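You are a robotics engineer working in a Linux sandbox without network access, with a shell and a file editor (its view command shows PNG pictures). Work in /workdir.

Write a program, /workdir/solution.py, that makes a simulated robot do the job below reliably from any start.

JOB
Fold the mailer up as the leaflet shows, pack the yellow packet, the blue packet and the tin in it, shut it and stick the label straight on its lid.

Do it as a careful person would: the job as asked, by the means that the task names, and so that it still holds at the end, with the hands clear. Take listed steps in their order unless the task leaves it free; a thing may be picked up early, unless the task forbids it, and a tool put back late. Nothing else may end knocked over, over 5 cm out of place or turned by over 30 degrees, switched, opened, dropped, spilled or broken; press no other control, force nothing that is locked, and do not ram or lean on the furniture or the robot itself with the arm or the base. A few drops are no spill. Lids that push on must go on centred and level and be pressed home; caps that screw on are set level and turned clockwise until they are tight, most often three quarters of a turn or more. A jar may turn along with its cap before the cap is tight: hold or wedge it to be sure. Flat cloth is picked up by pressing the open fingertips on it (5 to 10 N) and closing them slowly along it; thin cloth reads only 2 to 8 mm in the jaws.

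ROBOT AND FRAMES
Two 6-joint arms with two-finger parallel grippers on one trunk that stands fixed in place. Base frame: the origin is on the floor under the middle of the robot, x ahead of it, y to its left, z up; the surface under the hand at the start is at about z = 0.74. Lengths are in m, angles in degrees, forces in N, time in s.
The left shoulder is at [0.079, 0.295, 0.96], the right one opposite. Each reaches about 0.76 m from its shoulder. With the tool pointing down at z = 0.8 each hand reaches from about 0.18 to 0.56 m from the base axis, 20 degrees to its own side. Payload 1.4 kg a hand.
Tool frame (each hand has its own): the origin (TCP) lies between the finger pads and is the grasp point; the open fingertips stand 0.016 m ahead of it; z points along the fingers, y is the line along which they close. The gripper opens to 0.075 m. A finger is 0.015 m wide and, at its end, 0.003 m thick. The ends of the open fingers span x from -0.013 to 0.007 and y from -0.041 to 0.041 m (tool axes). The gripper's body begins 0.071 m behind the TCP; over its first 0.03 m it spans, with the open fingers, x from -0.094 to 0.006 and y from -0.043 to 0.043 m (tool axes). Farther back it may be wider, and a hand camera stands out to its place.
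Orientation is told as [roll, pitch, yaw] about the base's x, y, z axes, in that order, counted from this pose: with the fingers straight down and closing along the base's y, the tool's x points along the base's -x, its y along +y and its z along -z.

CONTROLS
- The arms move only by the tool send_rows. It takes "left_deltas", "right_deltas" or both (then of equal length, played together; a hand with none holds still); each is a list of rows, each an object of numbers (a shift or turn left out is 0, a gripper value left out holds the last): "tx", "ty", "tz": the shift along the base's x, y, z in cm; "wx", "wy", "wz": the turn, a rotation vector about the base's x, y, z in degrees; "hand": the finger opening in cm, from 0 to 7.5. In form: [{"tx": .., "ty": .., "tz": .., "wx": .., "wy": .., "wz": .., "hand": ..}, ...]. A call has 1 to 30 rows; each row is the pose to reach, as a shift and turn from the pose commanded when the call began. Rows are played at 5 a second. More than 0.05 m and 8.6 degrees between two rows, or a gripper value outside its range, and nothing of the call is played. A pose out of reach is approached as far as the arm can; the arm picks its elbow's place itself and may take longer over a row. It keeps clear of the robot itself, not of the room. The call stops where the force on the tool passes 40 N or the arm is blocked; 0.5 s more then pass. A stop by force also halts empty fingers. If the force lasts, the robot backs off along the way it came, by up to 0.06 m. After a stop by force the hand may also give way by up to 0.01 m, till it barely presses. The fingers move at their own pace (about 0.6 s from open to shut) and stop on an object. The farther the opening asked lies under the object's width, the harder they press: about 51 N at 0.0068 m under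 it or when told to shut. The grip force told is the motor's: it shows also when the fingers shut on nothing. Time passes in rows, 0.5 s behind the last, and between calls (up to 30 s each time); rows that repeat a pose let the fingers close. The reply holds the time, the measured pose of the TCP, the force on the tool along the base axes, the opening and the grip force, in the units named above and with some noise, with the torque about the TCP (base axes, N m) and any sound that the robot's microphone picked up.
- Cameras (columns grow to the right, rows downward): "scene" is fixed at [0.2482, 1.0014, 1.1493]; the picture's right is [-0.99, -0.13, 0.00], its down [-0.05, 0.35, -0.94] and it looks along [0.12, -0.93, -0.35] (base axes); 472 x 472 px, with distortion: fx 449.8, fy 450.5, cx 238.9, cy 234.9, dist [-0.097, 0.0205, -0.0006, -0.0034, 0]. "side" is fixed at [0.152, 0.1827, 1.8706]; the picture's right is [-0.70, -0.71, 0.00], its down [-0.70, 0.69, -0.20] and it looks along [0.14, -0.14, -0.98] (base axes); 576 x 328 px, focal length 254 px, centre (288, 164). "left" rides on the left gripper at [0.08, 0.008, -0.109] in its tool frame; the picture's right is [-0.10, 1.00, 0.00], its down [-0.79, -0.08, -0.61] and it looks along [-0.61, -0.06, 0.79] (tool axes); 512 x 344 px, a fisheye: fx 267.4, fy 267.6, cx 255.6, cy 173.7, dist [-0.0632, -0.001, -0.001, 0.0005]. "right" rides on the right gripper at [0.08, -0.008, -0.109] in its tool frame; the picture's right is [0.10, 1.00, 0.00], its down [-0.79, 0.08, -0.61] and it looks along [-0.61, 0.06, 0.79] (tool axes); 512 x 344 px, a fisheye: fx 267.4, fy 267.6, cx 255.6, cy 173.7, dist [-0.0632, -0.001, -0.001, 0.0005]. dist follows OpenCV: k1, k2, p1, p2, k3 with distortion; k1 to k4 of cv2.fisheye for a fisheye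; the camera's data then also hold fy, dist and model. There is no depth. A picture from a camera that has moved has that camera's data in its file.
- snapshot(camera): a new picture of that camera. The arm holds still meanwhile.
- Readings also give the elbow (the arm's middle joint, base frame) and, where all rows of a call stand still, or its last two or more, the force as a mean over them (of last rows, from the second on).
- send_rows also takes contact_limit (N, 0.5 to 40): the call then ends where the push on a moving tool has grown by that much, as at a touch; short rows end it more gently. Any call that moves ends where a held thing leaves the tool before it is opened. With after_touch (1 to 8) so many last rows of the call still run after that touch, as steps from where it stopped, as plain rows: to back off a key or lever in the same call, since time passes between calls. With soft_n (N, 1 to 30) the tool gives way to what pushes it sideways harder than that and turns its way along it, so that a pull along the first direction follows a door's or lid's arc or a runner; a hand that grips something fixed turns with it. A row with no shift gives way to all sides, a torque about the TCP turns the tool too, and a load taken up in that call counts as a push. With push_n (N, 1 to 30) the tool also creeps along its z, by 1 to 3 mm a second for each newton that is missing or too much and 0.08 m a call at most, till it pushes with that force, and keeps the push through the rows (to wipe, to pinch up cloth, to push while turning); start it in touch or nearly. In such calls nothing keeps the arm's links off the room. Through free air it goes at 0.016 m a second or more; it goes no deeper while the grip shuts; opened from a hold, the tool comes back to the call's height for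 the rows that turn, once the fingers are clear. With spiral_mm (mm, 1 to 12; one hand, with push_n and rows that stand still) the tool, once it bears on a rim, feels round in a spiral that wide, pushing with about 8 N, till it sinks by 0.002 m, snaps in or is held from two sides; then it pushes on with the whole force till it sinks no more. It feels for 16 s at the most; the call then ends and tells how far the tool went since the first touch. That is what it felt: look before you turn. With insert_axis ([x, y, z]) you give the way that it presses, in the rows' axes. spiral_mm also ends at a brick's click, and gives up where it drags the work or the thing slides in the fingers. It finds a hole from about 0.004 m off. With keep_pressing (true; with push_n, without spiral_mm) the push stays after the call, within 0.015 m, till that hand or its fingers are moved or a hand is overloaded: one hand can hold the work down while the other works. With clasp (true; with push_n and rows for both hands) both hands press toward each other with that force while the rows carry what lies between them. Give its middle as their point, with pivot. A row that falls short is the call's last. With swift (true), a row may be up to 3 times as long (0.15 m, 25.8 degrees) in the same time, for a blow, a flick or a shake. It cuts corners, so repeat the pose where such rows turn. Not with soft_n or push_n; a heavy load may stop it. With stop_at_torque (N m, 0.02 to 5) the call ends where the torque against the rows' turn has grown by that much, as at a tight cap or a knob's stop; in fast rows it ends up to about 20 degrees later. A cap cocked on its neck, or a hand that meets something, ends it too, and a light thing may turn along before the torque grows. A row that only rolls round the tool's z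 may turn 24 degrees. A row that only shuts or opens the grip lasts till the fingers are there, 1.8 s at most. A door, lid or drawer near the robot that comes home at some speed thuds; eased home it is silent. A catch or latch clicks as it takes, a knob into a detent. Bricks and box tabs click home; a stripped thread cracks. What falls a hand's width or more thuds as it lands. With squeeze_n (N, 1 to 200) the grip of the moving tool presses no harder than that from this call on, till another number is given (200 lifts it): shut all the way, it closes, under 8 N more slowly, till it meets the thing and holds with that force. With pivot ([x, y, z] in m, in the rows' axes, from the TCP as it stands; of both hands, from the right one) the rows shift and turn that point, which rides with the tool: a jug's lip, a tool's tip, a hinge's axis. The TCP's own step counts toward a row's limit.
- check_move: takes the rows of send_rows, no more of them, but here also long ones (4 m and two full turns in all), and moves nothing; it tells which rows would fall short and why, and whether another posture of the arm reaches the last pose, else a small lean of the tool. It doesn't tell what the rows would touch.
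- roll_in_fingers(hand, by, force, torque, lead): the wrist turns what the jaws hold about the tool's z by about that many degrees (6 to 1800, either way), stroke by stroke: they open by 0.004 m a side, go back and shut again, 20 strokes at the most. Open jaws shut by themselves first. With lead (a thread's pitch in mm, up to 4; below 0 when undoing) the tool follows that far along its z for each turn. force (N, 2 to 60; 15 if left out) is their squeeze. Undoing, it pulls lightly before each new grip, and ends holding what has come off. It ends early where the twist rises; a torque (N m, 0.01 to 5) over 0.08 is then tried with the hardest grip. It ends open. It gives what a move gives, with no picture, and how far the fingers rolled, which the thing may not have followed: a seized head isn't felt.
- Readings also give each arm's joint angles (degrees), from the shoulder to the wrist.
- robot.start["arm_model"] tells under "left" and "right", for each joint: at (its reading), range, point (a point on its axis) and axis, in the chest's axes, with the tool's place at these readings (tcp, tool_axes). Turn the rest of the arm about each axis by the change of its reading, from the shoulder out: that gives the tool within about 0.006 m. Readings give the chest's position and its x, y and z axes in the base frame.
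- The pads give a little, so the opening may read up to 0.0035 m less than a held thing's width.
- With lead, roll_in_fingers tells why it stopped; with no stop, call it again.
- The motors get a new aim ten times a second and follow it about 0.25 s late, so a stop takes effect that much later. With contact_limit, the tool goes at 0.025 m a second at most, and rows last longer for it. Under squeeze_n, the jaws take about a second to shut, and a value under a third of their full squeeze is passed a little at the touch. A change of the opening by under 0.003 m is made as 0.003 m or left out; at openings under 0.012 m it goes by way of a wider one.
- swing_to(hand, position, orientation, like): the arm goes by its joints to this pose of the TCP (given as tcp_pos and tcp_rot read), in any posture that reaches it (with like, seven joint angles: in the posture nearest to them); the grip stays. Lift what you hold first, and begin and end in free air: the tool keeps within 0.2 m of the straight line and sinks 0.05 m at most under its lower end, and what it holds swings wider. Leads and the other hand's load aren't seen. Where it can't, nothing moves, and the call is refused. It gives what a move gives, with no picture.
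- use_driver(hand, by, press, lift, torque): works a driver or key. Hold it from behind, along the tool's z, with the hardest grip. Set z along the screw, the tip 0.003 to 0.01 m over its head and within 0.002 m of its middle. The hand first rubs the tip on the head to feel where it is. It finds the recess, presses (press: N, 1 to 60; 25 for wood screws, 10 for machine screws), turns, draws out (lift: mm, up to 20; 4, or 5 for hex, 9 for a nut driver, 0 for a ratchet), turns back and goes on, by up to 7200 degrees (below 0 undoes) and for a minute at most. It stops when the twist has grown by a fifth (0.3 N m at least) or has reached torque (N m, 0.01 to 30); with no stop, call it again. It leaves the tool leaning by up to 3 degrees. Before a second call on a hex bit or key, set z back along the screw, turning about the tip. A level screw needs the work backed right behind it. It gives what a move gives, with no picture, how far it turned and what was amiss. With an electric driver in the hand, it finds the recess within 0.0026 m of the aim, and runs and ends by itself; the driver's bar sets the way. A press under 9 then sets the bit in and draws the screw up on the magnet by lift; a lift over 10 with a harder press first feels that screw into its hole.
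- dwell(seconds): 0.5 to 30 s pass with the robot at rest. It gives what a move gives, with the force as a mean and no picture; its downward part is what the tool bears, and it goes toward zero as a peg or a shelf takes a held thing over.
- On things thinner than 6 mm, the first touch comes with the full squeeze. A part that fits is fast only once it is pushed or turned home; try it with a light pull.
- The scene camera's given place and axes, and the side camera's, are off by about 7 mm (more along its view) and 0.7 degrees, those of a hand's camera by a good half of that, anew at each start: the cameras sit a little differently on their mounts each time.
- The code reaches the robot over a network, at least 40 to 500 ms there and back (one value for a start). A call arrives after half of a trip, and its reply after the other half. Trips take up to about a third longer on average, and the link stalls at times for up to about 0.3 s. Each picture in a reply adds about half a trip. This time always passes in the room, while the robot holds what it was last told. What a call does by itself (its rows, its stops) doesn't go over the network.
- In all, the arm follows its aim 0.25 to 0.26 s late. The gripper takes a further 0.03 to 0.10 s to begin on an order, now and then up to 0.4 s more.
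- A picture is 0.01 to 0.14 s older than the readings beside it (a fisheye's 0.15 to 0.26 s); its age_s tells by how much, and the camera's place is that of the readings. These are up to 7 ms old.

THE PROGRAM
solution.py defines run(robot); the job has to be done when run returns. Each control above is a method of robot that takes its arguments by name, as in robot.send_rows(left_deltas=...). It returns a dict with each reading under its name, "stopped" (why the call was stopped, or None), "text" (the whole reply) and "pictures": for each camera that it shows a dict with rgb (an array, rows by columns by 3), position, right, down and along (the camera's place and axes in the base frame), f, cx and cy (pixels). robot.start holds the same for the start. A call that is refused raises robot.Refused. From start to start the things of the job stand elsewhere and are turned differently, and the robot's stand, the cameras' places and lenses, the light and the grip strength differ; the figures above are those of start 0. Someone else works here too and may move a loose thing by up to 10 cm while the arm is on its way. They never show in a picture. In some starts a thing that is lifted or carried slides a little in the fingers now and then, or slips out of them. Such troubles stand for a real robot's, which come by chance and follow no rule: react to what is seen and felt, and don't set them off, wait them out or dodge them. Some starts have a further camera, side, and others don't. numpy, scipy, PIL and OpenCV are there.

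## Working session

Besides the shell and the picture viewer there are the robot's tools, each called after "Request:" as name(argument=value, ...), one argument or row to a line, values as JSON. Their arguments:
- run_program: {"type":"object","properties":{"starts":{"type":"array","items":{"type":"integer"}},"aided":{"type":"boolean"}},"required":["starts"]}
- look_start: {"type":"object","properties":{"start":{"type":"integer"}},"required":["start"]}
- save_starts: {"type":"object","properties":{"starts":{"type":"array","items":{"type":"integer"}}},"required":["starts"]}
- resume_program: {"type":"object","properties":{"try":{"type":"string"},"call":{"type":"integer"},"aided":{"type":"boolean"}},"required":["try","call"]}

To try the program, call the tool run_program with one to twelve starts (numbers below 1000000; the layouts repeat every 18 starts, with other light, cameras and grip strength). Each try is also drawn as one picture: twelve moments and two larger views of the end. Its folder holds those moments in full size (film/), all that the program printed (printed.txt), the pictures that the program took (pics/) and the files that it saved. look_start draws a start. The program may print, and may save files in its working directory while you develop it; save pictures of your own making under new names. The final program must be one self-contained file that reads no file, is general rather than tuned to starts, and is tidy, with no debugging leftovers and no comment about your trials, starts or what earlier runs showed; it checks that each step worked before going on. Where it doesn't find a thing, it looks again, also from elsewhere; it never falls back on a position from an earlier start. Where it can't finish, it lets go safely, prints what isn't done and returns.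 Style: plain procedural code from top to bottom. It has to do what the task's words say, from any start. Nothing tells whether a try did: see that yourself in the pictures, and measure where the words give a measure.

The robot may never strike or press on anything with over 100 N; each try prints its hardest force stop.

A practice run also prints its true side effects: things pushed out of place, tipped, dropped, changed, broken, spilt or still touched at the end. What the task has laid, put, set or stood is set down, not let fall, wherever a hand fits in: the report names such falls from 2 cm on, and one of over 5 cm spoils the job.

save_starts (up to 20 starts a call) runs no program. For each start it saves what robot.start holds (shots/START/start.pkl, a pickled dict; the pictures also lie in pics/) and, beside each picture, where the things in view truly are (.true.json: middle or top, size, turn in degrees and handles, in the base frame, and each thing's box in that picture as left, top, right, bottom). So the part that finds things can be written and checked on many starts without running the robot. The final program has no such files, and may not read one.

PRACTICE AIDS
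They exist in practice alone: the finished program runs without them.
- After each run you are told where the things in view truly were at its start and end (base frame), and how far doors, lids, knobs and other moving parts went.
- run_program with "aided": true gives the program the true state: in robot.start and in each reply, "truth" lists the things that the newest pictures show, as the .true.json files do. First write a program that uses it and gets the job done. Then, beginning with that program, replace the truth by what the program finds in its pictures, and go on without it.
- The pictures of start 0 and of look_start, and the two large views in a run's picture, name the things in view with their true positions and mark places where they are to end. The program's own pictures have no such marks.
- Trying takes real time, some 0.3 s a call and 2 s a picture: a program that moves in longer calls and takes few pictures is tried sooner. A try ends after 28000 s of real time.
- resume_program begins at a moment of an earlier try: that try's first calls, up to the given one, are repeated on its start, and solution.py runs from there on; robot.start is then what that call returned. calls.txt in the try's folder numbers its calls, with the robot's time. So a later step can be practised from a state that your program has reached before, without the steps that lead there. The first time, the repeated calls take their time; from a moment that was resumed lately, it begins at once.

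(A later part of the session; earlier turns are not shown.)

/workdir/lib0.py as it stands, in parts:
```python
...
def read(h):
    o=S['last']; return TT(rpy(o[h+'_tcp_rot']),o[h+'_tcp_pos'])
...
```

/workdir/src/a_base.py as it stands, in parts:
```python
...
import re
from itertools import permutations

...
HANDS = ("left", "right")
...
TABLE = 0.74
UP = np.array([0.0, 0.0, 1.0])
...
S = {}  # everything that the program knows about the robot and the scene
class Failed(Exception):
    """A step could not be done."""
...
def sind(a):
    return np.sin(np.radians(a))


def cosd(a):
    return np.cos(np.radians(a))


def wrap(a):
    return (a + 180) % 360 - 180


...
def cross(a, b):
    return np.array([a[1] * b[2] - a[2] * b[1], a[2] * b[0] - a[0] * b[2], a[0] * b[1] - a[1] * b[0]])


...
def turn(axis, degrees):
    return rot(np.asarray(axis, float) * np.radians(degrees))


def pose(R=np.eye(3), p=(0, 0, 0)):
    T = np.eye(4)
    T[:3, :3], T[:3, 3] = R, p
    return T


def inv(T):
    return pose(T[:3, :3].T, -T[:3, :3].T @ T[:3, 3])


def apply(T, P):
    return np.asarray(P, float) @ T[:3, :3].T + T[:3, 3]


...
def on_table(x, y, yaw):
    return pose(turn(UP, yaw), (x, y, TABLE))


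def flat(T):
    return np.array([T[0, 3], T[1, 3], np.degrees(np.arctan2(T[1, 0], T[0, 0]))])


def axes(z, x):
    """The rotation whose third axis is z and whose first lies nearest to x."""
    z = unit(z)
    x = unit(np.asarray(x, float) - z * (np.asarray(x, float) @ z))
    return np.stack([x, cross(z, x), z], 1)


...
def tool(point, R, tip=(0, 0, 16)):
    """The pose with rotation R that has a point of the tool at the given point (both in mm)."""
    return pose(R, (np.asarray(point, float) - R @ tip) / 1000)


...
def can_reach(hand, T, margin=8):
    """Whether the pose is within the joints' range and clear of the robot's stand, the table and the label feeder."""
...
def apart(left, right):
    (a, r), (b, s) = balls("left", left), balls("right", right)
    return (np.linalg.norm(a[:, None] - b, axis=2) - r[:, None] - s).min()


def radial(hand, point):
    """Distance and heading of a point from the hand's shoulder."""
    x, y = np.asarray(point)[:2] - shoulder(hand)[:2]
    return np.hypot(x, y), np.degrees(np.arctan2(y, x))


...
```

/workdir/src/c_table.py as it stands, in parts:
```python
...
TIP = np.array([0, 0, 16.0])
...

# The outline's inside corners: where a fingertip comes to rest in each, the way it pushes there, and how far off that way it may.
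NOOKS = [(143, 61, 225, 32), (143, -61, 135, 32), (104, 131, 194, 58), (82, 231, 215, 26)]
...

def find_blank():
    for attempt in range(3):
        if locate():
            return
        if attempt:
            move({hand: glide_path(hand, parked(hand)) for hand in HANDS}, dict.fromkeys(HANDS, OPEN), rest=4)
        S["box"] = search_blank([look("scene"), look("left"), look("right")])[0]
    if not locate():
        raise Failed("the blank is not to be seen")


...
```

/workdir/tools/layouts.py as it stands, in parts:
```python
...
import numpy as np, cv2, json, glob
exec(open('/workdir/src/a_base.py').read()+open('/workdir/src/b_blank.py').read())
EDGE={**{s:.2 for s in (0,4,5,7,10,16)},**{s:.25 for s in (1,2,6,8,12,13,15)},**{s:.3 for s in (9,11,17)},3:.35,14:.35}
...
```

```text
truly, at the start (base frame, m): mailer middle [0.481, 0.046, 0.741], turned -42.0 degrees; packet middle [0.341, 0.412, 0.748], turned 53.0 degrees; mailer inside top [0.484, 0.049, 0.743], turned -42.0 degrees; packet middle [0.449, 0.464, 0.748], turned -72.0 degrees; tin middle [0.644, 0.4, 0.748], turned -127.0 degrees; label middle [0.399, -0.279, 0.815], turned -112.0 degrees; label feeder middle [0.434, -0.293, 0.777], turned -112.0 degrees; mailer left inner wall middle [0.329, 0.186, 0.741], turned to 0.0 degrees (shut 90.0, open 0.0); mailer left wall top middle [0.358, 0.159, 0.741], turned to 0.0 degrees (shut 90.0, open 0.0); mailer left back ear middle [0.459, 0.187, 0.741], turned to 0.0 degrees (shut 90.0, open 0.0); mailer left outer wall middle [0.387, 0.132, 0.741], turned to -0.0 degrees (shut 90.0, open 0.0); mailer left lid wing middle [0.523, 0.25, 0.741], turned to 0.0 degrees (shut 90.0, open 0.0); mailer left front ear middle [0.339, 0.056, 0.741], turned to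 -0.0 degrees (shut 90.0, open 0.0); mailer back wall middle [0.542, 0.113, 0.741], turned to -0.0 degrees (shut 90.0, open 0.0); mailer lid middle [0.602, 0.179, 0.741], turned to -0.0 degrees (shut 90.0, open 0.0); mailer right front ear middle [0.503, -0.095, 0.741], turned to -0.0 degrees (shut 90.0, open 0.0)
truly, at the end (base frame, m): mailer middle [0.376, 0.109, 0.742], turned -32.0 degrees; packet middle [0.403, 0.52, 0.748], turned 61.0 degrees; mailer inside top [0.378, 0.113, 0.743], turned -32.0 degrees; packet middle [0.321, 0.532, 0.748], turned -119.0 degrees; tin middle [0.479, 0.497, 0.748], turned -119.0 degrees; label middle [0.399, -0.279, 0.815], turned -112.0 degrees; mailer right back ear middle [0.518, 0.127, 0.742], turned to -0.0 degrees (shut 90.0, open 0.0); mailer right lid wing middle [0.561, 0.206, 0.742], turned to 0.0 degrees (shut 90.0, open 0.0); mailer front wall middle [0.329, 0.033, 0.742], turned to -0.0 degrees (shut 90.0, open 0.0); mailer right front ear middle [0.424, -0.025, 0.742], turned to 0.1 degrees (shut 90.0, open 0.0); mailer right outer wall middle [0.485, 0.042, 0.742], turned to -0.0 degrees (shut 90.0, open 0.0); mailer right wall top middle [0.519, 0.021, 0.742], turned to 0.0 degrees (shut 90.0, open 0.0); mailer back wall middle [0.424, 0.187, 0.742], turned to 0.0 degrees (shut 90.0, open 0.0); mailer lid middle [0.47, 0.262, 0.742], turned to 0.0 degrees (shut 90.0, open 0.0); mailer right inner wall middle [0.552, 0.001, 0.742], turned to 0.0 degrees (shut 90.0, open 0.0); mailer left front ear middle [0.234, 0.092, 0.742], turned to 0.0 degrees (shut 90.0, open 0.0)
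truly, parts that move: mailer left inner wall turns from 90 (shut) to 0 (open) degrees: 0 at the start, 0 to 0 on the way, 0 at the end; mailer left wall top turns from 90 (shut) to 0 (open) degrees: 0 at the start, 0 to 0 on the way, 0 at the end; mailer left back ear turns from 90 (shut) to 0 (open) degrees: 0 at the start, 0 to 0 on the way, 0 at the end; mailer left outer wall turns from 90 (shut) to 0 (open) degrees: -0 at the start, -0 to -0 on the way, -0 at the end; mailer left lid wing turns from 90 (shut) to 0 (open) degrees: 0 at the start, 0 to 0 on the way, 0 at the end; mailer left front ear turns from 90 (shut) to 0 (open) degrees: -0 at the start, -0 to -0 on the way, 0 at the end; mailer back wall turns from 90 (shut) to 0 (open) degrees: -0 at the start, -0 to -0 on the way, 0 at the end; mailer lid turns from 90 (shut) to 0 (open) degrees: -0 at the start, -0 to -0 on the way, 0 at the end
FAILED Failed('the blank could not be turned') t 339.5

start 104: the program ran to its end; ended at 560 s after 264 calls; force stops 0; side effects: refill right front ear is still touched; refill lid is still touched; refill flap is still touched; refill left dust is still touched; picture: runs/062_start104/film.png
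truly, at the start (base frame, m): mailer middle [0.451, -0.053, 0.741], turned -71.0 degrees; packet middle [0.453, 0.265, 0.748], turned -93.0 degrees; mailer inside top [0.455, -0.052, 0.743], turned -71.0 degrees; packet middle [0.615, 0.382, 0.748], turned 1.0 degrees; tin middle [0.639, 0.274, 0.748], turned -78.0 degrees; label middle [0.442, -0.36, 0.815], turned -119.0 degrees; mailer front wall middle [0.366, -0.082, 0.741], turned to -0.0 degrees (shut 90.0, open 0.0); mailer right front ear middle [0.402, -0.187, 0.741], turned to -0.0 degrees (shut 90.0, open 0.0); mailer left front ear middle [0.331, 0.024, 0.741], turned to -0.0 degrees (shut 90.0, open 0.0); mailer right outer wall middle [0.492, -0.174, 0.741], turned to -0.0 degrees (shut 90.0, open 0.0); mailer left outer wall middle [0.411, 0.067, 0.741], turned to -0.0 degrees (shut 90.0, open 0.0); mailer right wall top middle [0.505, -0.212, 0.741], turned to 0.0 degrees (shut 90.0, open 0.0); mailer left wall top middle [0.398, 0.105, 0.741], turned to 0.0 degrees (shut 90.0, open 0.0); mailer back wall middle [0.537, -0.024, 0.741], turned to -0.0 degrees (shut 90.0, open 0.0); mailer right inner wall middle [0.517, -0.249, 0.741], turned to 0.0 degrees (shut 90.0, open 0.0); mailer right back ear middle [0.571, -0.131, 0.741], turned to 0.0 degrees (shut 90.0, open 0.0)
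truly, at the end (base frame, m): mailer middle [0.408, 0.158, 0.742], turned -81.0 degrees; packet middle [0.476, 0.536, 0.748], turned -105.0 degrees; mailer inside top [0.412, 0.159, 0.743], turned -81.0 degrees; packet middle [0.397, 0.536, 0.748], turned 76.0 degrees; tin middle [0.538, 0.479, 0.748], turned 75.0 degrees; label middle [0.442, -0.36, 0.815], turned -119.0 degrees; mailer right front ear middle [0.374, 0.051, 0.782], turned to 56.3 degrees (shut 90.0, open 0.0); mailer right outer wall middle [0.429, 0.032, 0.742], turned to -0.0 degrees (shut 90.0, open 0.0); mailer left lid wing middle [0.46, 0.275, 0.865], turned to -1.8 degrees (shut 90.0, open 0.0); mailer right wall top middle [0.435, -0.007, 0.742], turned to 0.6 degrees (shut 90.0, open 0.0); mailer tuck flap middle [0.476, 0.17, 0.951], turned to 1.3 degrees (shut 90.0, open 0.0); mailer lid middle [0.476, 0.17, 0.866], turned to 11.4 degrees (shut 90.0, open 0.0); mailer right back ear middle [0.479, 0.058, 0.777], turned to 17.0 degrees (shut 90.0, open 0.0); mailer right inner wall middle [0.441, -0.046, 0.743], turned to 0.7 degrees (shut 90.0, open 0.0); mailer front wall middle [0.339, 0.147, 0.774], turned to 64.4 degrees (shut 90.0, open 0.0); mailer right lid wing middle [0.484, 0.065, 0.865], turned to 20.1 degrees (shut 90.0, open 0.0)
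truly, parts that move: mailer front wall turns from 90 (shut) to 0 (open) degrees: -0 at the start, -0 to 140 on the way, 64.4 at the end; mailer right front ear turns from 90 (shut) to 0 (open) degrees: -0 at the start, -9.9 to 164.3 on the way, 56.3 at the end; mailer left front ear turns from 90 (shut) to 0 (open) degrees: -0 at the start, -9.9 to -0 on the way, -1.1 at the end; mailer right outer wall turns from 90 (shut) to 0 (open) degrees: -0 at the start, -0.1 to 5.7 on the way, -0 at the end; mailer left outer wall turns from 90 (shut) to 0 (open) degrees: -0 at the start, -0.2 to 2.6 on the way, 2.6 at the end; mailer right wall top turns from 90 (shut) to 0 (open) degrees: 0 at the start, 0 to 0.7 on the way, 0.6 at the end; mailer left wall top turns from 90 (shut) to 0 (open) degrees: 0 at the start, 0 to 0 on the way, -0 at the end; mailer back wall turns from 90 (shut) to 0 (open) degrees: -0 at the start, -0 to 139.6 on the way, 78.7 at the end
FAILED Failed("the right wall's tabs did not go home") t 560.2

start 105: the program ran to its end; ended at 436 s after 222 calls; force stops 1, the hardest at 40 N; side effects: none; picture: runs/062_start105/film.png
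truly, at the start (base frame, m): mailer middle [0.491, 0.023, 0.741], turned -130.0 degrees; packet middle [0.343, 0.178, 0.748], turned 168.0 degrees; mailer inside top [0.494, 0.021, 0.743], turned -130.0 degrees; packet middle [0.421, 0.365, 0.748], turned 127.0 degrees; tin middle [0.603, 0.302, 0.748], turned 9.0 degrees; label middle [0.566, -0.299, 0.815], turned -123.0 degrees; mailer right inner wall middle [0.359, -0.136, 0.741], turned to 0.0 degrees (shut 90.0, open 0.0); label feeder middle [0.598, -0.319, 0.777], turned -123.0 degrees; mailer right wall top middle [0.384, -0.105, 0.741], turned to 0.0 degrees (shut 90.0, open 0.0); mailer right back ear middle [0.488, -0.12, 0.741], turned to 0.0 degrees (shut 90.0, open 0.0); mailer right outer wall middle [0.41, -0.075, 0.741], turned to -0.0 degrees (shut 90.0, open 0.0); mailer right lid wing middle [0.56, -0.173, 0.741], turned to 0.0 degrees (shut 90.0, open 0.0)
truly, at the end (base frame, m): mailer middle [0.364, 0.073, 0.742], turned -72.0 degrees; packet middle [0.479, 0.536, 0.748], turned -105.0 degrees; mailer inside top [0.368, 0.074, 0.743], turned -72.0 degrees; packet middle [0.319, 0.538, 0.748], turned -105.0 degrees; tin middle [0.395, 0.534, 0.748], turned 75.0 degrees; label middle [0.566, -0.299, 0.815], turned -123.0 degrees; mailer right front ear middle [0.314, -0.061, 0.742], turned to 0.0 degrees (shut 90.0, open 0.0); mailer left back ear middle [0.415, 0.206, 0.742], turned to 0.0 degrees (shut 90.0, open 0.0); mailer left lid wing middle [0.501, 0.229, 0.742], turned to -0.0 degrees (shut 90.0, open 0.0); mailer right wall top middle [0.416, -0.086, 0.742], turned to 0.0 degrees (shut 90.0, open 0.0); mailer right outer wall middle [0.404, -0.048, 0.742], turned to -0.0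 degrees (shut 90.0, open 0.0); mailer right inner wall middle [0.428, -0.124, 0.742], turned to 0.0 degrees (shut 90.0, open 0.0); mailer left outer wall middle [0.325, 0.194, 0.742], turned to -0.0 degrees (shut 90.0, open 0.0); mailer back wall middle [0.45, 0.101, 0.742], turned to -0.0 degrees (shut 90.0, open 0.0); mailer lid middle [0.535, 0.128, 0.742], turned to 0.0 degrees (shut 90.0, open 0.0); mailer left wall top middle [0.313, 0.232, 0.742], turned to 0.0 degrees (shut 90.0, open 0.0)
truly, parts that move: mailer right inner wall turns from 90 (shut) to 0 (open) degrees: 0 at the start, 0 to 0 on the way, 0 at the end; mailer right wall top turns from 90 (shut) to 0 (open) degrees: 0 at the start, 0 to 0 on the way, 0 at the end; mailer right back ear turns from 90 (shut) to 0 (open) degrees: 0 at the start, 0 to 0 on the way, 0 at the end; mailer right outer wall turns from 90 (shut) to 0 (open) degrees: -0 at the start, -0 to -0 on the way, -0 at the end; mailer right lid wing turns from 90 (shut) to 0 (open) degrees: 0 at the start, 0 to 0.1 on the way, 0.1 at the end; mailer left front ear turns from 90 (shut) to 0 (open) degrees: -0 at the start, -0 to -0 on the way, -0 at the end; mailer front wall turns from 90 (shut) to 0 (open) degrees: 0 at the start, 0 to 0 on the way, 0 at the end; mailer right front ear turns from 90 (shut) to 0 (open) degrees: -0 at the start, -0 to -0 on the way, 0 at the end
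FAILED Failed('the blank could not be turned') t 434.8

start 106: the program ran to its end; ended at 382 s after 225 calls; force stops 0; side effects: none; picture: runs/062_start106/film.png
truly, at the start (base frame, m): mailer middle [0.341, 0.116, 0.741], turned -55.0 degrees; packet middle [0.309, 0.427, 0.748], turned 106.0 degrees; mailer inside top [0.345, 0.118, 0.743], turned -55.0 degrees; packet middle [0.395, 0.484, 0.748], turned -99.0 degrees; tin middle [0.527, 0.416, 0.748], turned 35.0 degrees; label middle [0.425, -0.234, 0.815], turned -127.0 degrees; mailer front wall middle [0.267, 0.065, 0.741], turned to -0.0 degrees (shut 90.0, open 0.0); mailer right front ear middle [0.331, -0.027, 0.741], turned to -0.0 degrees (shut 90.0, open 0.0); mailer left front ear middle [0.205, 0.157, 0.741], turned to -0.0 degrees (shut 90.0, open 0.0); mailer right outer wall middle [0.414, 0.011, 0.741], turned to -0.0 degrees (shut 90.0, open 0.0); mailer right wall top middle [0.436, -0.022, 0.741], turned to 0.0 degrees (shut 90.0, open 0.0); mailer left outer wall middle [0.269, 0.221, 0.741], turned to -0.0 degrees (shut 90.0, open 0.0); mailer back wall middle [0.416, 0.167, 0.741], turned to -0.0 degrees (shut 90.0, open 0.0); mailer left lid wing middle [0.428, 0.305, 0.741], turned to 0.0 degrees (shut 90.0, open 0.0); mailer left inner wall middle [0.224, 0.286, 0.741], turned to 0.0 degrees (shut 90.0, open 0.0); mailer right inner wall middle [0.459, -0.054, 0.741], turned to 0.0 degrees (shut 90.0, open 0.0)
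truly, at the end (base frame, m): mailer middle [0.336, 0.091, 0.742], turned -19.0 degrees; packet middle [0.359, 0.551, 0.748], turned 108.0 degrees; mailer inside top [0.337, 0.094, 0.743], turned -19.0 degrees; packet middle [0.278, 0.549, 0.748], turned -72.0 degrees; tin middle [0.436, 0.556, 0.748], turned 108.0 degrees; label middle [0.425, -0.234, 0.815], turned -127.0 degrees; mailer right back ear middle [0.471, 0.137, 0.742], turned to 0.2 degrees (shut 90.0, open 0.0); mailer front wall middle [0.306, 0.006, 0.742], turned to -0.0 degrees (shut 90.0, open 0.0); mailer right outer wall middle [0.456, 0.048, 0.741], turned to -0.0 degrees (shut 90.0, open 0.0); mailer right wall top middle [0.494, 0.035, 0.742], turned to 0.0 degrees (shut 90.0, open 0.0); mailer right lid wing middle [0.496, 0.224, 0.742], turned to 0.0 degrees (shut 90.0, open 0.0); mailer right inner wall middle [0.531, 0.022, 0.742], turned to -0.0 degrees (shut 90.0, open 0.0); mailer right front ear middle [0.411, -0.031, 0.742], turned to 0.2 degrees (shut 90.0, open 0.0); mailer back wall middle [0.366, 0.176, 0.742], turned to 0.0 degrees (shut 90.0, open 0.0); mailer left front ear middle [0.201, 0.044, 0.742], turned to 0.0 degrees (shut 90.0, open 0.0); mailer lid middle [0.396, 0.26, 0.742], turned to -0.0 degrees (shut 90.0, open 0.0)
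truly, parts that move: mailer front wall turns from 90 (shut) to 0 (open) degrees: -0 at the start, -0 to 0.1 on the way, -0 at the end; mailer right front ear turns from 90 (shut) to 0 (open) degrees: -0 at the start, -0 to 0.2 on the way, 0.2 at the end; mailer left front ear turns from 90 (shut) to 0 (open) degrees: -0 at the start, -0 to -0 on the way, 0 at the end; mailer right outer wall turns from 90 (shut) to 0 (open) degrees: -0 at the start, -0 to -0 on the way, -0 at the end; mailer right wall top turns from 90 (shut) to 0 (open) degrees: 0 at the start, 0 to 0.1 on the way, 0 at the end; mailer left outer wall turns from 90 (shut) to 0 (open) degrees: -0 at the start, -0 to -0 on the way, -0 at the end; mailer back wall turns from 90 (shut) to 0 (open) degrees: -0 at the start, -0 to -0 on the way, 0 at the end; mailer left lid wing turns from 90 (shut) to 0 (open) degrees: 0 at the start, 0 to 0 on the way, 0 at the end
FAILED Failed('the blank could not be turned') t 381.8

start 107: the program ran to its end; ended at 453 s after 211 calls; force stops 0; side effects: refill lid is still touched; refill left dust is still touched; refill right dust is still touched; picture: runs/062_start107/film.png
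truly, at the start (base frame, m): mailer middle [0.535, 0.04, 0.741], turned 66.0 degrees; packet middle [0.366, 0.504, 0.748], turned 88.0 degrees; mailer inside top [0.531, 0.042, 0.743], turned 66.0 degrees; packet middle [0.496, 0.531, 0.748], turned 57.0 degrees; tin middle [0.667, 0.393, 0.748], turned 80.0 degrees; label middle [0.532, -0.321, 0.815], turned -107.0 degrees; mailer tuck flap middle [0.293, 0.149, 0.741], turned to -0.0 degrees (shut 90.0, open 0.0); mailer right lid wing middle [0.415, 0.211, 0.741], turned to 0.0 degrees (shut 90.0, open 0.0); label feeder middle [0.568, -0.332, 0.777], turned -107.0 degrees; mailer lid middle [0.371, 0.114, 0.741], turned to -0.0 degrees (shut 90.0, open 0.0); mailer left inner wall middle [0.45, -0.148, 0.741], turned to 0.0 degrees (shut 90.0, open 0.0); mailer right back ear middle [0.499, 0.178, 0.741], turned to 0.0 degrees (shut 90.0, open 0.0); mailer left wall top middle [0.466, -0.113, 0.741], turned to 0.0 degrees (shut 90.0, open 0.0); mailer back wall middle [0.452, 0.077, 0.741], turned to -0.0 degrees (shut 90.0, open 0.0); mailer left lid wing middle [0.328, 0.016, 0.741], turned to 0.0 degrees (shut 90.0, open 0.0); mailer left outer wall middle [0.483, -0.076, 0.741], turned to -0.0 degrees (shut 90.0, open 0.0)
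truly, at the end (base frame, m): mailer middle [0.395, 0.168, 0.742], turned -80.0 degrees; packet middle [0.366, 0.504, 0.748], turned 88.0 degrees; mailer inside top [0.399, 0.169, 0.743], turned -80.0 degrees; packet middle [0.496, 0.531, 0.748], turned 57.0 degrees; tin middle [0.561, 0.486, 0.748], turned 59.0 degrees; label middle [0.532, -0.321, 0.815], turned -107.0 degrees; mailer right back ear middle [0.46, 0.082, 0.783], turned to 69.4 degrees (shut 90.0, open 0.0); mailer right outer wall middle [0.418, 0.042, 0.742], turned to 0.0 degrees (shut 90.0, open 0.0); mailer left lid wing middle [0.459, 0.288, 0.859], turned to -1.4 degrees (shut 90.0, open 0.0); mailer right front ear middle [0.378, 0.068, 0.779], turned to 71.3 degrees (shut 90.0, open 0.0); mailer right wall top middle [0.425, 0.003, 0.742], turned to 0.3 degrees (shut 90.0, open 0.0); mailer tuck flap middle [0.473, 0.182, 0.945], turned to 0.1 degrees (shut 90.0, open 0.0); mailer lid middle [0.477, 0.183, 0.86], turned to 28.1 degrees (shut 90.0, open 0.0); mailer back wall middle [0.464, 0.18, 0.775], turned to 64.4 degrees (shut 90.0, open 0.0); mailer right lid wing middle [0.47, 0.122, 0.858], turned to 139.5 degrees (shut 90.0, open 0.0); mailer right inner wall middle [0.432, -0.035, 0.742], turned to 0.3 degrees (shut 90.0, open 0.0)
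truly, parts that move: mailer tuck flap turns from 90 (shut) to 0 (open) degrees: -0 at the start, -2.7 to 3.7 on the way, 0.1 at the end; mailer right lid wing turns from 90 (shut) to 0 (open) degrees: 0 at the start, 0 to 149 on the way, 139.5 at the end; mailer lid turns from 90 (shut) to 0 (open) degrees: -0 at the start, -0.8 to 34.2 on the way, 28.1 at the end; mailer left inner wall turns from 90 (shut) to 0 (open) degrees: 0 at the start, 0 to 0 on the way, -0 at the end; mailer right back ear turns from 90 (shut) to 0 (open) degrees: 0 at the start, -6.6 to 128.4 on the way, 69.4 at the end; mailer left wall top turns from 90 (shut) to 0 (open) degrees: 0 at the start, 0 to 0 on the way, 0 at the end; mailer back wall turns from 90 (shut) to 0 (open) degrees: -0 at the start, -0.1 to 139.1 on the way, 64.4 at the end; mailer left lid wing turns from 90 (shut) to 0 (open) degrees: 0 at the start, -2.2 to 0.1 on the way, -1.4 at the end
FAILED Failed("the right wall's tabs did not go home") t 452.5

start 108: the program ran to its end; ended at 355 s after 214 calls; force stops 1, the hardest at 40 N; side effects: none; picture: runs/062_start108/film.png
truly, at the start (base frame, m): mailer middle [0.37, -0.065, 0.741], turned -26.0 degrees; packet middle [0.37, 0.46, 0.748], turned -127.0 degrees; mailer inside top [0.372, -0.061, 0.743], turned -26.0 degrees; packet middle [0.317, 0.224, 0.748], turned 11.0 degrees; tin middle [0.525, 0.387, 0.748], turned 108.0 degrees; label middle [0.346, -0.384, 0.815], turned -119.0 degrees; mailer left outer wall middle [0.256, -0.008, 0.741], turned to -0.0 degrees (shut 90.0, open 0.0); mailer left front ear middle [0.231, -0.095, 0.741], turned to -0.0 degrees (shut 90.0, open 0.0); mailer left wall top middle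 [0.22, 0.009, 0.741], turned to -0.0 degrees (shut 90.0, open 0.0); mailer front wall middle [0.331, -0.145, 0.741], turned to 0.0 degrees (shut 90.0, open 0.0); mailer left back ear middle [0.31, 0.065, 0.741], turned to 0.0 degrees (shut 90.0, open 0.0); mailer left inner wall middle [0.185, 0.027, 0.741], turned to -0.0 degrees (shut 90.0, open 0.0); mailer back wall middle [0.41, 0.017, 0.741], turned to -0.0 degrees (shut 90.0, open 0.0); mailer right front ear middle [0.431, -0.194, 0.741], turned to -0.0 degrees (shut 90.0, open 0.0); mailer right outer wall middle [0.485, -0.121, 0.741], turned to -0.0 degrees (shut 90.0, open 0.0); mailer left lid wing middle [0.354, 0.143, 0.741], turned to 0.0 degrees (shut 90.0, open 0.0)
truly, at the end (base frame, m): mailer middle [0.356, 0.035, 0.742], turned -16.0 degrees; packet middle [0.302, 0.535, 0.748], turned -103.0 degrees; mailer inside top [0.357, 0.039, 0.743], turned -16.0 degrees; packet middle [0.464, 0.545, 0.748], turned 77.0 degrees; tin middle [0.382, 0.537, 0.748], turned 77.0 degrees; label middle [0.346, -0.384, 0.815], turned -119.0 degrees; mailer right back ear middle [0.487, 0.09, 0.742], turned to 0.0 degrees (shut 90.0, open 0.0); mailer front wall middle [0.331, -0.052, 0.742], turned to -0.0 degrees (shut 90.0, open 0.0); mailer right lid wing middle [0.507, 0.178, 0.742], turned to 0.0 degrees (shut 90.0, open 0.0); mailer right outer wall middle [0.478, 0.0, 0.742], turned to -0.0 degrees (shut 90.0, open 0.0); mailer right wall top middle [0.517, -0.011, 0.742], turned to 0.0 degrees (shut 90.0, open 0.0); mailer right front ear middle [0.438, -0.081, 0.742], turned to 0.0 degrees (shut 90.0, open 0.0); mailer right inner wall middle [0.554, -0.021, 0.742], turned to 0.0 degrees (shut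 90.0, open 0.0); mailer left front ear middle [0.224, -0.02, 0.742], turned to 0.1 degrees (shut 90.0, open 0.0); mailer back wall middle [0.38, 0.122, 0.741], turned to 0.0 degrees (shut 90.0, open 0.0); mailer lid middle [0.405, 0.208, 0.742], turned to 0.0 degrees (shut 90.0, open 0.0)
truly, parts that move: mailer left outer wall turns from 90 (shut) to 0 (open) degrees: -0 at the start, -0 to -0 on the way, -0 at the end; mailer left front ear turns from 90 (shut) to 0 (open) degrees: -0 at the start, -0 to 0.1 on the way, 0.1 at the end; mailer left wall top turns from 90 (shut) to 0 (open) degrees: -0 at the start, -0 to -0 on the way, -0 at the end; mailer front wall turns from 90 (shut) to 0 (open) degrees: 0 at the start, -0.1 to 0 on the way, -0 at the end; mailer left back ear turns from 90 (shut) to 0 (open) degrees: 0 at the start, 0 to 0 on the way, 0 at the end; mailer left inner wall turns from 90 (shut) to 0 (open) degrees: -0 at the start, -0 to -0 on the way, -0 at the end; mailer back wall turns from 90 (shut) to 0 (open) degrees: -0 at the start, -0 to -0 on the way, 0 at the end; mailer right front ear turns from 90 (shut) to 0 (open) degrees: -0 at the start, -0 to -0 on the way, 0 at the end
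FAILED Failed('the blank could not be turned') t 354.1

start 109: the program ran to its end; ended at 514 s after 242 calls; force stops 1, the hardest at 40 N; side effects: none; picture: runs/062_start109/film.png
truly, at the start (base frame, m): mailer middle [0.428, -0.019, 0.741], turned 129.0 degrees; packet middle [0.575, 0.229, 0.748], turned 47.0 degrees; mailer inside top [0.424, -0.021, 0.743], turned 129.0 degrees; packet middle [0.498, 0.407, 0.748], turned -64.0 degrees; tin middle [0.38, 0.412, 0.748], turned 82.0 degrees; label middle [0.472, -0.419, 0.815], turned -124.0 degrees; label feeder middle [0.503, -0.44, 0.777], turned -124.0 degrees; mailer right inner wall middle [0.297, 0.141, 0.741], turned to 0.0 degrees (shut 90.0, open 0.0); mailer right wall top middle [0.321, 0.111, 0.741], turned to 0.0 degrees (shut 90.0, open 0.0); mailer right outer wall middle [0.347, 0.08, 0.741], turned to -0.0 degrees (shut 90.0, open 0.0); mailer right front ear middle [0.426, 0.124, 0.741], turned to -0.0 degrees (shut 90.0, open 0.0); mailer left lid wing middle [0.357, -0.215, 0.741], turned to 0.0 degrees (shut 90.0, open 0.0); mailer right back ear middle [0.288, 0.011, 0.741], turned to 0.0 degrees (shut 90.0, open 0.0); mailer tuck flap middle [0.223, -0.187, 0.741], turned to -0.0 degrees (shut 90.0, open 0.0); mailer left back ear middle [0.429, -0.161, 0.741], turned to 0.0 degrees (shut 90.0, open 0.0); mailer front wall middle [0.497, 0.039, 0.741], turned to 0.0 degrees (shut 90.0, open 0.0)
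truly, at the end (base frame, m): mailer middle [0.401, 0.121, 0.742], turned 104.0 degrees; packet middle [0.477, 0.543, 0.748], turned 76.0 degrees; mailer inside top [0.397, 0.12, 0.743], turned 104.0 degrees; packet middle [0.396, 0.542, 0.748], turned 76.0 degrees; tin middle [0.318, 0.542, 0.748], turned 77.0 degrees; label middle [0.472, -0.419, 0.815], turned -124.0 degrees; mailer left back ear middle [0.341, -0.008, 0.742], turned to 0.1 degrees (shut 90.0, open 0.0); mailer right front ear middle [0.461, 0.25, 0.743], turned to 3.8 degrees (shut 90.0, open 0.0); mailer right wall top middle [0.361, 0.284, 0.744], turned to -0.7 degrees (shut 90.0, open 0.0); mailer right outer wall middle [0.37, 0.245, 0.743], turned to 2.0 degrees (shut 90.0, open 0.0); mailer left outer wall middle [0.431, -0.003, 0.742], turned to 0.0 degrees (shut 90.0, open 0.0); mailer left wall top middle [0.44, -0.041, 0.742], turned to 0.4 degrees (shut 90.0, open 0.0); mailer right inner wall middle [0.352, 0.322, 0.745], turned to -0.6 degrees (shut 90.0, open 0.0); mailer left inner wall middle [0.45, -0.08, 0.742], turned to 0.5 degrees (shut 90.0, open 0.0); mailer left lid wing middle [0.252, -0.025, 0.742], turned to 0.9 degrees (shut 90.0, open 0.0); mailer back wall middle [0.313, 0.1, 0.742], turned to 0.0 degrees (shut 90.0, open 0.0)
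truly, parts that move: mailer right inner wall turns from 90 (shut) to 0 (open) degrees: 0 at the start, -0.6 to 0 on the way, -0.6 at the end; mailer right wall top turns from 90 (shut) to 0 (open) degrees: 0 at the start, -0.8 to 0 on the way, -0.7 at the end; mailer right outer wall turns from 90 (shut) to 0 (open) degrees: -0 at the start, -0 to 2.2 on the way, 2 at the end; mailer right front ear turns from 90 (shut) to 0 (open) degrees: -0 at the start, -0.4 to 4.3 on the way, 3.8 at the end; mailer left lid wing turns from 90 (shut) to 0 (open) degrees: 0 at the start, 0 to 1.7 on the way, 0.9 at the end; mailer right back ear turns from 90 (shut) to 0 (open) degrees: 0 at the start, 0 to 0.5 on the way, 0.5 at the end; mailer tuck flap turns from 90 (shut) to 0 (open) degrees: -0 at the start, -0 to -0 on the way, -0 at the end; mailer left back ear turns from 90 (shut) to 0 (open) degrees: 0 at the start, -0.2 to 0.3 on the way, 0.1 at the end
FAILED Failed('the blank could not be turned') t 511.4

start 110: the program ran to its end; ended at 394 s after 217 calls; force stops 6, the hardest at 40 N; side effects: none; picture: runs/062_start110/film.png
truly, at the start (base frame, m): mailer middle [0.485, -0.043, 0.741], turned 144.0 degrees; packet middle [0.451, 0.377, 0.748], turned -130.0 degrees; mailer inside top [0.483, -0.046, 0.743], turned 144.0 degrees; packet middle [0.408, 0.208, 0.748], turned 30.0 degrees; tin middle [0.602, 0.389, 0.748], turned 175.0 degrees; label middle [0.406, -0.335, 0.815], turned -126.0 degrees; mailer right inner wall middle [0.317, 0.077, 0.741], turned to 0.0 degrees (shut 90.0, open 0.0); mailer right wall top middle [0.349, 0.054, 0.741], turned to 0.0 degrees (shut 90.0, open 0.0); mailer right front ear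 middle [0.446, 0.094, 0.741], turned to -0.0 degrees (shut 90.0, open 0.0); mailer right outer wall middle [0.381, 0.031, 0.741], turned to -0.0 degrees (shut 90.0, open 0.0); label feeder middle [0.436, -0.358, 0.777], turned -126.0 degrees; mailer tuck flap middle [0.331, -0.258, 0.741], turned to -0.0 degrees (shut 90.0, open 0.0); mailer right back ear middle [0.342, -0.051, 0.741], turned to 0.0 degrees (shut 90.0, open 0.0); mailer front wall middle [0.537, 0.03, 0.741], turned to 0.0 degrees (shut 90.0, open 0.0); mailer left lid wing middle [0.468, -0.25, 0.741], turned to 0.0 degrees (shut 90.0, open 0.0); mailer lid middle [0.381, -0.189, 0.741], turned to -0.0 degrees (shut 90.0, open 0.0)
truly, at the end (base frame, m): mailer middle [0.455, 0.118, 0.741], turned 116.0 degrees; packet middle [0.381, 0.535, 0.748], turned -104.0 degrees; mailer inside top [0.451, 0.116, 0.743], turned 116.0 degrees; packet middle [0.521, 0.48, 0.748], turned 77.0 degrees; tin middle [0.458, 0.535, 0.748], turned -104.0 degrees; label middle [0.406, -0.335, 0.815], turned -126.0 degrees; mailer left back ear middle [0.424, -0.022, 0.742], turned to 0.1 degrees (shut 90.0, open 0.0); mailer right front ear middle [0.485, 0.257, 0.742], turned to 0.0 degrees (shut 90.0, open 0.0); mailer right outer wall middle [0.398, 0.232, 0.742], turned to 0.1 degrees (shut 90.0, open 0.0); mailer right wall top middle [0.38, 0.268, 0.742], turned to -0.0 degrees (shut 90.0, open 0.0); mailer left outer wall middle [0.511, 0.003, 0.742], turned to 0.0 degrees (shut 90.0, open 0.0); mailer left wall top middle [0.529, -0.032, 0.742], turned to 0.2 degrees (shut 90.0, open 0.0); mailer right inner wall middle [0.363, 0.303, 0.742], turned to -0.1 degrees (shut 90.0, open 0.0); mailer left inner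 wall middle [0.546, -0.067, 0.742], turned to 0.0 degrees (shut 90.0, open 0.0); mailer left lid wing middle [0.342, -0.057, 0.742], turned to 0.8 degrees (shut 90.0, open 0.0); mailer back wall middle [0.373, 0.077, 0.741], turned to -0.0 degrees (shut 90.0, open 0.0)
truly, parts that move: mailer right inner wall turns from 90 (shut) to 0 (open) degrees: 0 at the start, -0.2 to 0 on the way, -0.1 at the end; mailer right wall top turns from 90 (shut) to 0 (open) degrees: 0 at the start, 0 to 0 on the way, -0 at the end; mailer right front ear turns from 90 (shut) to 0 (open) degrees: -0 at the start, -0 to 0.7 on the way, 0 at the end; mailer right outer wall turns from 90 (shut) to 0 (open) degrees: -0 at the start, -0 to 0.2 on the way, 0.1 at the end; mailer tuck flap turns from 90 (shut) to 0 (open) degrees: -0 at the start, -0 to -0 on the way, 0 at the end; mailer right back ear turns from 90 (shut) to 0 (open) degrees: 0 at the start, 0 to 0 on the way, 0 at the end; mailer front wall turns from 90 (shut) to 0 (open) degrees: 0 at the start, 0 to 0 on the way, -0 at the end; mailer left lid wing turns from 90 (shut) to 0 (open) degrees: 0 at the start, 0 to 0.8 on the way, 0.8 at the end
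FAILED Failed('the blank could not be turned') t 393.2

start 117: the program ran to its end; ended at 325 s after 194 calls; force stops 0; side effects: none; picture: runs/062_start117/film.png
truly, at the start (base frame, m): mailer middle [0.433, 0.127, 0.741], turned 149.0 degrees; packet middle [0.364, 0.468, 0.748], turned 77.0 degrees; mailer inside top [0.431, 0.124, 0.743], turned 149.0 degrees; packet middle [0.577, 0.328, 0.748], turned 157.0 degrees; tin middle [0.524, 0.553, 0.748], turned 32.0 degrees; label middle [0.372, -0.199, 0.815], turned -118.0 degrees; label feeder middle [0.406, -0.217, 0.777], turned -118.0 degrees; mailer tuck flap middle [0.297, -0.1, 0.741], turned to -0.0 degrees (shut 90.0, open 0.0); mailer left lid wing middle [0.432, -0.081, 0.741], turned to 0.0 degrees (shut 90.0, open 0.0); mailer lid middle [0.341, -0.027, 0.741], turned to -0.0 degrees (shut 90.0, open 0.0); mailer right inner wall middle [0.256, 0.233, 0.741], turned to -0.0 degrees (shut 90.0, open 0.0); mailer left back ear middle [0.483, -0.007, 0.741], turned to 0.0 degrees (shut 90.0, open 0.0); mailer right lid wing middle [0.25, 0.029, 0.741], turned to -0.0 degrees (shut 90.0, open 0.0)
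truly, at the end (base frame, m): mailer middle [0.423, 0.154, 0.742], turned 93.0 degrees; packet middle [0.361, 0.52, 0.748], turned 73.0 degrees; mailer inside top [0.419, 0.154, 0.743], turned 93.0 degrees; packet middle [0.554, 0.478, 0.748], turned -152.0 degrees; tin middle [0.524, 0.553, 0.748], turned 32.0 degrees; label middle [0.372, -0.199, 0.815], turned -118.0 degrees; mailer right back ear middle [0.329, 0.262, 0.742], turned to 0.0 degrees (shut 90.0, open 0.0); mailer left wall top middle [0.43, -0.013, 0.742], turned to 0.1 degrees (shut 90.0, open 0.0); mailer left front ear middle [0.517, 0.047, 0.742], turned to -0.0 degrees (shut 90.0, open 0.0); mailer left outer wall middle [0.429, 0.027, 0.742], turned to -0.0 degrees (shut 90.0, open 0.0); mailer left inner wall middle [0.432, -0.052, 0.742], turned to -0.0 degrees (shut 90.0, open 0.0); mailer right wall top middle [0.415, 0.321, 0.742], turned to 0.0 degrees (shut 90.0, open 0.0); mailer right outer wall middle [0.417, 0.282, 0.742], turned to -0.0 degrees (shut 90.0, open 0.0); mailer right inner wall middle [0.414, 0.361, 0.742], turned to -0.0 degrees (shut 90.0, open 0.0); mailer right lid wing middle [0.239, 0.253, 0.741], turned to -0.0 degrees (shut 90.0, open 0.0); mailer left back ear middle [0.339, 0.039, 0.742], turned to 0.0 degrees (shut 90.0, open 0.0)
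truly, parts that move: mailer tuck flap turns from 90 (shut) to 0 (open) degrees: -0 at the start, -0 to -0 on the way, -0 at the end; mailer left lid wing turns from 90 (shut) to 0 (open) degrees: 0 at the start, 0 to 0.1 on the way, 0.1 at the end; mailer lid turns from 90 (shut) to 0 (open) degrees: -0 at the start, -0 to -0 on the way, -0 at the end; mailer right inner wall turns from 90 (shut) to 0 (open) degrees: -0 at the start, -0 to -0 on the way, -0 at the end; mailer left back ear turns from 90 (shut) to 0 (open) degrees: 0 at the start, 0 to 0.1 on the way, 0 at the end; mailer right lid wing turns from 90 (shut) to 0 (open) degrees: -0 at the start, -0 to -0 on the way, -0 at the end; mailer right front ear turns from 90 (shut) to 0 (open) degrees: -0 at the start, -0 to 0.3 on the way, 0 at the end; mailer right wall top turns from 90 (shut) to 0 (open) degrees: -0 at the start, -0 to -0 on the way, 0 at the end
FAILED Failed('the blank could not be turned') t 324.4
```

```bash
cd /workdir
for s in 100 117; do echo == $s; sed -n '/CK clear/,$p' runs/062_start$s/log.txt | cut -c1-150 | head -34; done
```

```text
== 100
CK clear 87
#DBG stroke [  0.326   0.05  -88.2  ] [  0.35    0.063 -34.242] {'left': (-82, 231, -35, 26), 'right': (104, 131, 194, 58)}
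LOC 1 t191 share 0.88 doubt 1.0 moved 0,2,0 err 0.2,1.9,0.1 t0 
#DBG floor {'left': np.float64(-0.8474206360707149), 'right': np.float64(-1.5746106675267306)}
caged l t197 -84,232,1 e -2,1,1 F -1,2,-0 w0.0  |317 42 741 -89 t0
caged r t197 102,132,1 e -2,1,3 F 1,-1,1 w0.0  |317 42 741 -89 t0
led l t200 -74,229,0 e 8,-2,1 F 1,2,0 w0.0  |320 56 742 -85 t0
led r t200 101,132,3 e -3,1,4 F 1,-1,1 w0.0  |320 56 742 -85 t0
led l t203 -79,233,-1 e 3,2,-0 F 1,0,-0 w0.0  |327 58 742 -74 t0
led r t203 100,131,4 e -4,0,6 F -0,-2,1 w0.0  |327 58 742 -74 t0
led l t205 -80,233,-1 e 2,2,-0 F 0,0,0 w0.0  |336 67 742 -64 t0
led r t205 103,135,5 e -1,4,7 F 2,3,-1 w0.0  |336 67 742 -64 t0
LOC 2 t208 share 0.93 doubt 1.0 moved -12,10,-29 err -2.8,3.0,-0.0 t0 
#DBG stroke [  0.345   0.078 -63.242] [0.379 0.055 5.   ] {'left': (-104, 131, -14, 58), 'right': (143, -61, 135, 32)}
LOC 3 t213 share 0.92 doubt 0.9 moved 1,-3,-0 err -1.7,0.1,-0.2 t0 
#DBG floor {'left': np.float64(-1.6617357004098907), 'right': np.float64(-1.6043260761996296)}
caged l t218 -107,127,-1 e -3,-4,0 F -1,-0,1 w0.0  |336 66 742 -64 t0
caged r t218 151,-74,-1 e 8,-13,0 F 3,-4,5 w0.0  |336 66 742 -64 t0
led l t221 -100,134,-1 e 4,3,0 F 0,2,2 w0.0  |315 58 742 -57 t0
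led r t221 116,-108,-2 e -27,-47,-0 F -3,-8,8 w0.0  |315 58 742 -57 t0
LOC 4 t224 share 0.92 doubt 1.0 moved -15,-18,-12 err -2.5,-0.4,0.0 t0 
#DBG stroke [  0.32    0.065 -56.179] [0.379 0.055 5.   ] {'left': (-104, 131, -14, 58), 'right': (143, -61, 135, 32)}
LOC 5 t227 share 0.88 doubt 0.9 moved 1,0,-0 err -1.7,-0.0,-0.1 t0 
#DBG floor {'left': np.float64(-1.6221176374359436), 'right': np.float64(-1.880542175772413)}
caged l t233 -124,131,-1 e -20,-0,0 F -7,1,8 w0.0  |314 56 742 -57 t0
caged r t233 145,-65,-2 e 2,-4,0 F 1,-3,4 w0.0  |314 56 742 -57 t0
led l t236 -101,134,-1 e 3,3,1 F -1,1,0 w0.0  |314 56 742 -57 t0
led r t236 112,-115,-1 e -31,-54,0 F -3,-9,9 w0.0  |314 56 742 -57 t0
LOC 6 t239 share 0.93 doubt 1.0 moved -17,-19,-14 err -1.6,-0.2,0.2 t0 
#DBG stroke [  0.32    0.064 -56.046] [0.379 0.055 5.   ] {'left': (-104, 131, -14, 58), 'right': (143, -61, 135, 32)}
LOC 7 t242 share 0.91 doubt 0.9 moved 1,0,-0 err -0.8,0.2,0.1 t0 
#DBG floor {'left': np.float64(-1.5294930980766785), 'right': np.float64(-1.7658604525150752)}
caged l t248 -119,129,-1 e -15,-2,0 F -7,0,8 w0.0  |313 56 742 -57 t0
caged r t248 145,-65,-1 e 2,-4,0 F 1,-2,2 w0.0  |313 56 742 -57 t0
== 117
CK clear 72
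#DBG stroke [  0.436   0.139 150.687] [ 0.45   0.14  63.275] {'left': (143, -61, 135, 32), 'right': (-143, 61, -45, 32)}
LOC 1 t161 share 0.88 doubt 0.9 moved 1,-1,-0 err 0.7,-1.1,-0.2 t0 
#DBG floor {'left': np.float64(0.005988237705024241), 'right': np.float64(-1.1188836975088556)}
caged l t167 155,-67,1 e 12,-6,1 F 6,-2,9 w0.0  |432 128 741 149 t0
caged r t167 -142,61,0 e 1,-0,2 F -0,0,1 w0.0  |432 128 741 149 t0
led l t170 141,-59,1 e -2,2,1 F -0,1,-1 w0.0  |430 160 742 154 t0
led r t170 -142,58,3 e 1,-3,5 F 0,1,2 w0.0  |430 160 742 154 t0
led l t173 168,6,0 e 25,67,0 F 6,6,13 w0.0  |419 150 742 149 t0
led r t173 -141,56,3 e 2,-5,4 F -0,-0,-0 w0.0  |419 150 742 149 t0
LOC 2 t176 share 0.85 doubt 1.0 moved -5,34,23 err 1.9,-0.5,-0.3 t0 
#DBG stroke [  0.422   0.162 149.365] [ 0.449  0.137 59.759] {'left': (143, -61, 135, 32), 'right': (-143, 61, -45, 32)}
LOC 3 t180 share 0.83 doubt 1.0 moved -2,0,-0 err -0.2,-0.1,-0.7 t0 
#DBG floor {'left': np.float64(0.0811701453062412), 'right': np.float64(-0.8857998222692783)}
caged l t187 149,-66,0 e 6,-5,0 F 4,-2,7 w0.0  |420 150 742 148 t0
caged r t187 -141,61,-0 e 2,0,1 F 0,2,2 w0.0  |420 150 742 148 t0
led l t190 155,-22,0 e 12,39,0 F 3,6,7 w0.0  |423 168 741 147 t0
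led r t190 -142,56,3 e 1,-5,4 F -0,-1,1 w0.0  |423 168 741 147 t0
LOC 4 t192 share 0.87 doubt 1.0 moved 2,21,8 err 0.3,-1.2,0.1 t0 
#DBG stroke [  0.424   0.18  147.833] [ 0.451  0.14  64.103] {'left': (143, -61, 135, 32), 'right': (-143, 61, -45, 32)}
LOC 5 t196 share 0.83 doubt 1.0 moved -1,0,-0 err -1.2,-0.9,-0.0 t0 
#DBG floor {'left': np.float64(0.10341933270826068), 'right': np.float64(-0.8293218671367227)}
caged l t203 155,-67,1 e 12,-6,0 F 5,-2,8 w0.0  |422 167 741 146 t0
caged r t203 -143,64,0 e 0,3,1 F 1,3,2 w0.0  |422 167 741 146 t0
led l t206 169,-7,0 e 26,54,0 F 5,4,14 w0.0  |411 170 741 144 t0
led r t206 -142,58,0 e 1,-3,1 F -0,-2,0 w0.0  |411 170 741 144 t0
LOC 6 t209 share 0.86 doubt 1.0 moved 12,26,10 err 1.0,-1.0,-0.2 t0 
#DBG stroke [  0.416   0.182 143.451] [ 0.451  0.141 64.336] {'left': (143, -61, 135, 32), 'right': (-143, 61, -45, 32)}
LOC 7 t212 share 0.81 doubt 1.1 moved -2,-1,-0 err -1.3,-1.6,-0.4 t0 
#DBG floor {'left': np.float64(0.12770733801501996), 'right': np.float64(-0.5915284323048525)}
caged l t219 148,-59,0 e 5,2,0 F 2,1,3 w0.0  |414 169 742 142 t0
caged r t219 -141,63,0 e 2,2,1 F -0,2,2 w0.0  |414 169 742 142 t0
led l t222 147,-48,1 e 4,13,0 F 2,3,4 w0.0  |438 173 741 130 t0
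led r t222 -143,58,1 e 0,-3,1 F -0,-1,-1 w0.0  |438 173 741 130 t0
```

```bash
cd /workdir
python3 - <<'E'
p='src/c_table.py'; s=open(p).read()
a=s.index("# The outline's inside corners"); b=s.index('def find_blank')
s=s[:a]+'''# Pairs of opposite edges by which the blank can be clasped: a point on each, and the way into the card from the first.
CLASPS = [((-x, y), (x, y), 0) for x, y in ((137.5, -88), (137.5, 88), (143.5, 188), (241.5, 0), (75, 256))]
CLASPS += [((x, -126), (x, 297.5), 90) for x in (-42, 42)]
CLASPS = [(a + (way,), b + (way + 180,))[::order] for a, b, way in CLASPS for order in (1, -1)]
MIDDLE = pose(p=(0, 0.045, 0))
CLASP_OPENING = 16


def clasp_pose(hand, box, edge, roll, out=0, z=0):
    """One fingertip on the card; the other, a little lower but clear of the table, against its edge."""
    x, y, way = edge
    inward = box[:3, :3] @ (cosd(way), sind(way), 0)
    along = cross(UP, inward)
    point = apply(box, (x / 1000, y / 1000, 0))
    far, heading = radial(hand, point)
    tilt = np.clip(np.interp(far, (0.38, 0.6), (6, 55)) * (along @ (cosd(heading), sind(heading), 0)), -40, 40)
    R = turn(along, -5.4) @ axes(along * sind(tilt) - UP * cosd(tilt), along * roll)
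    pad = (-1, -np.sign(R[:, 1] @ inward) * CLASP_OPENING / 2, 16)
    return tool(point * 1000 - inward * out + UP * (z + 1.2 + 6 * abs(sind(tilt))), R, pad)


def plan_stroke(goal):
    """How to clasp the blank, and the places through which it can then be led toward the goal."""
    start, end = flat(S["box"] @ MIDDLE), flat(goal @ MIDDLE)
    end[2] = start[2] + wrap(end[2] - start[2])
    turning = np.r_[end[:2], start[2]]
    way = [*np.linspace(start, turning, int(np.linalg.norm(turning - start) / 0.015) + 1, endpoint=False), *np.linspace(turning, end, int(abs(end - start)[2] / 5) + 2)]
    way = [on_table(*place) @ inv(MIDDLE) for place in way]

    def fits(box, holds, z=0):
        poses = [clasp_pose(hand, box, *hold, 0, z) for hand, hold in zip(HANDS, holds)]
        return all(can_reach(hand, T) and apply(T, TIP / 1000)[0] > S["edge"] for hand, T in zip(HANDS, poses)) and apart(*poses) > 0.04

    best = (None, [])
    for edges, rolls in product(CLASPS, product((1, -1), repeat=2)):
        holds = list(zip(edges, rolls))
        if fits(way[0], holds, 50):
            count = next((i for i, box in enumerate(way) if not fits(box, holds)), len(way))
            best = max(best, (holds, way[:count]), key=lambda plan: len(plan[1]))
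    if len(best[1]) < 2:
        raise Failed("the blank cannot be turned from where it lies")
    return best


'''+s[b:]
open(p,'w').write(s)
p='src/a_base.py'; s=open(p).read(); s=s.replace('import permutations','import product'); open(p,'w').write(s)
E
python3 tmp/p1.py | sed 's/t[0-9]*>[^ ]* //g'
```

```text
0 work [0.375 0.1  ] edge 0.056  | 17:5 feeder 112 0.3s
1 work [0.378 0.1  ] edge 0.043  | 33:20 5:5 feeder 132 0.3s
2 work [0.44 0.1 ] edge 0.096  | FAILED the blank cannot be turned from where it lies 0.2s
3 work [0.44 0.1 ] edge 0.000  HOOK HOOK | 22:-34 10:5 feeder 56 0.3s
4 work [0.4 0.1] edge 0.072  | 26:-19 7:5 feeder 36 0.3s
5 work [0.383 0.1  ] edge 0.036  | 6:5 feeder 123 0.2s
6 work [0.44 0.1 ] edge 0.073  | 22:-33 10:5 feeder 0 0.3s
7 work [0.375 0.1  ] edge 0.027  | 25:-14 6:5 feeder 127 0.4s
8 work [0.44 0.1 ] edge 0.035  HOOK | 13:-33 10:5 feeder 98 0.3s
9 work [0.405 0.16 ] edge 0.010  | 6:149 2:149 2:149 2:149 2:149 2:149 2:149 2:149 feeder 17 0.4s
10 work [0.375 0.1  ] edge 0.033  | 21:-10 5:5 feeder 28 0.3s
11 work [0.435 0.1  ] edge 0.050  HOOK HOOK | 6:61 11:28 7:5 feeder 19 0.3s
12 work [0.375 0.1  ] edge 0.039  | 21:20 5:5 feeder 151 0.2s
13 work [0.44 0.1 ] edge 0.037  | 16:5 feeder 113 0.3s
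14 work [0.44 0.1 ] edge 0.000  HOOK | 19:-33 10:5 feeder 16 0.3s
15 work [0.44 0.1 ] edge 0.031  | 31:-34 10:5 feeder 31 0.3s
16 work [0.375 0.136] edge 0.056  | 15:5 feeder 59 0.3s
17 work [0.433 0.1  ] edge 0.041  HOOK | 15:24 6:5 feeder 75 0.2s
```

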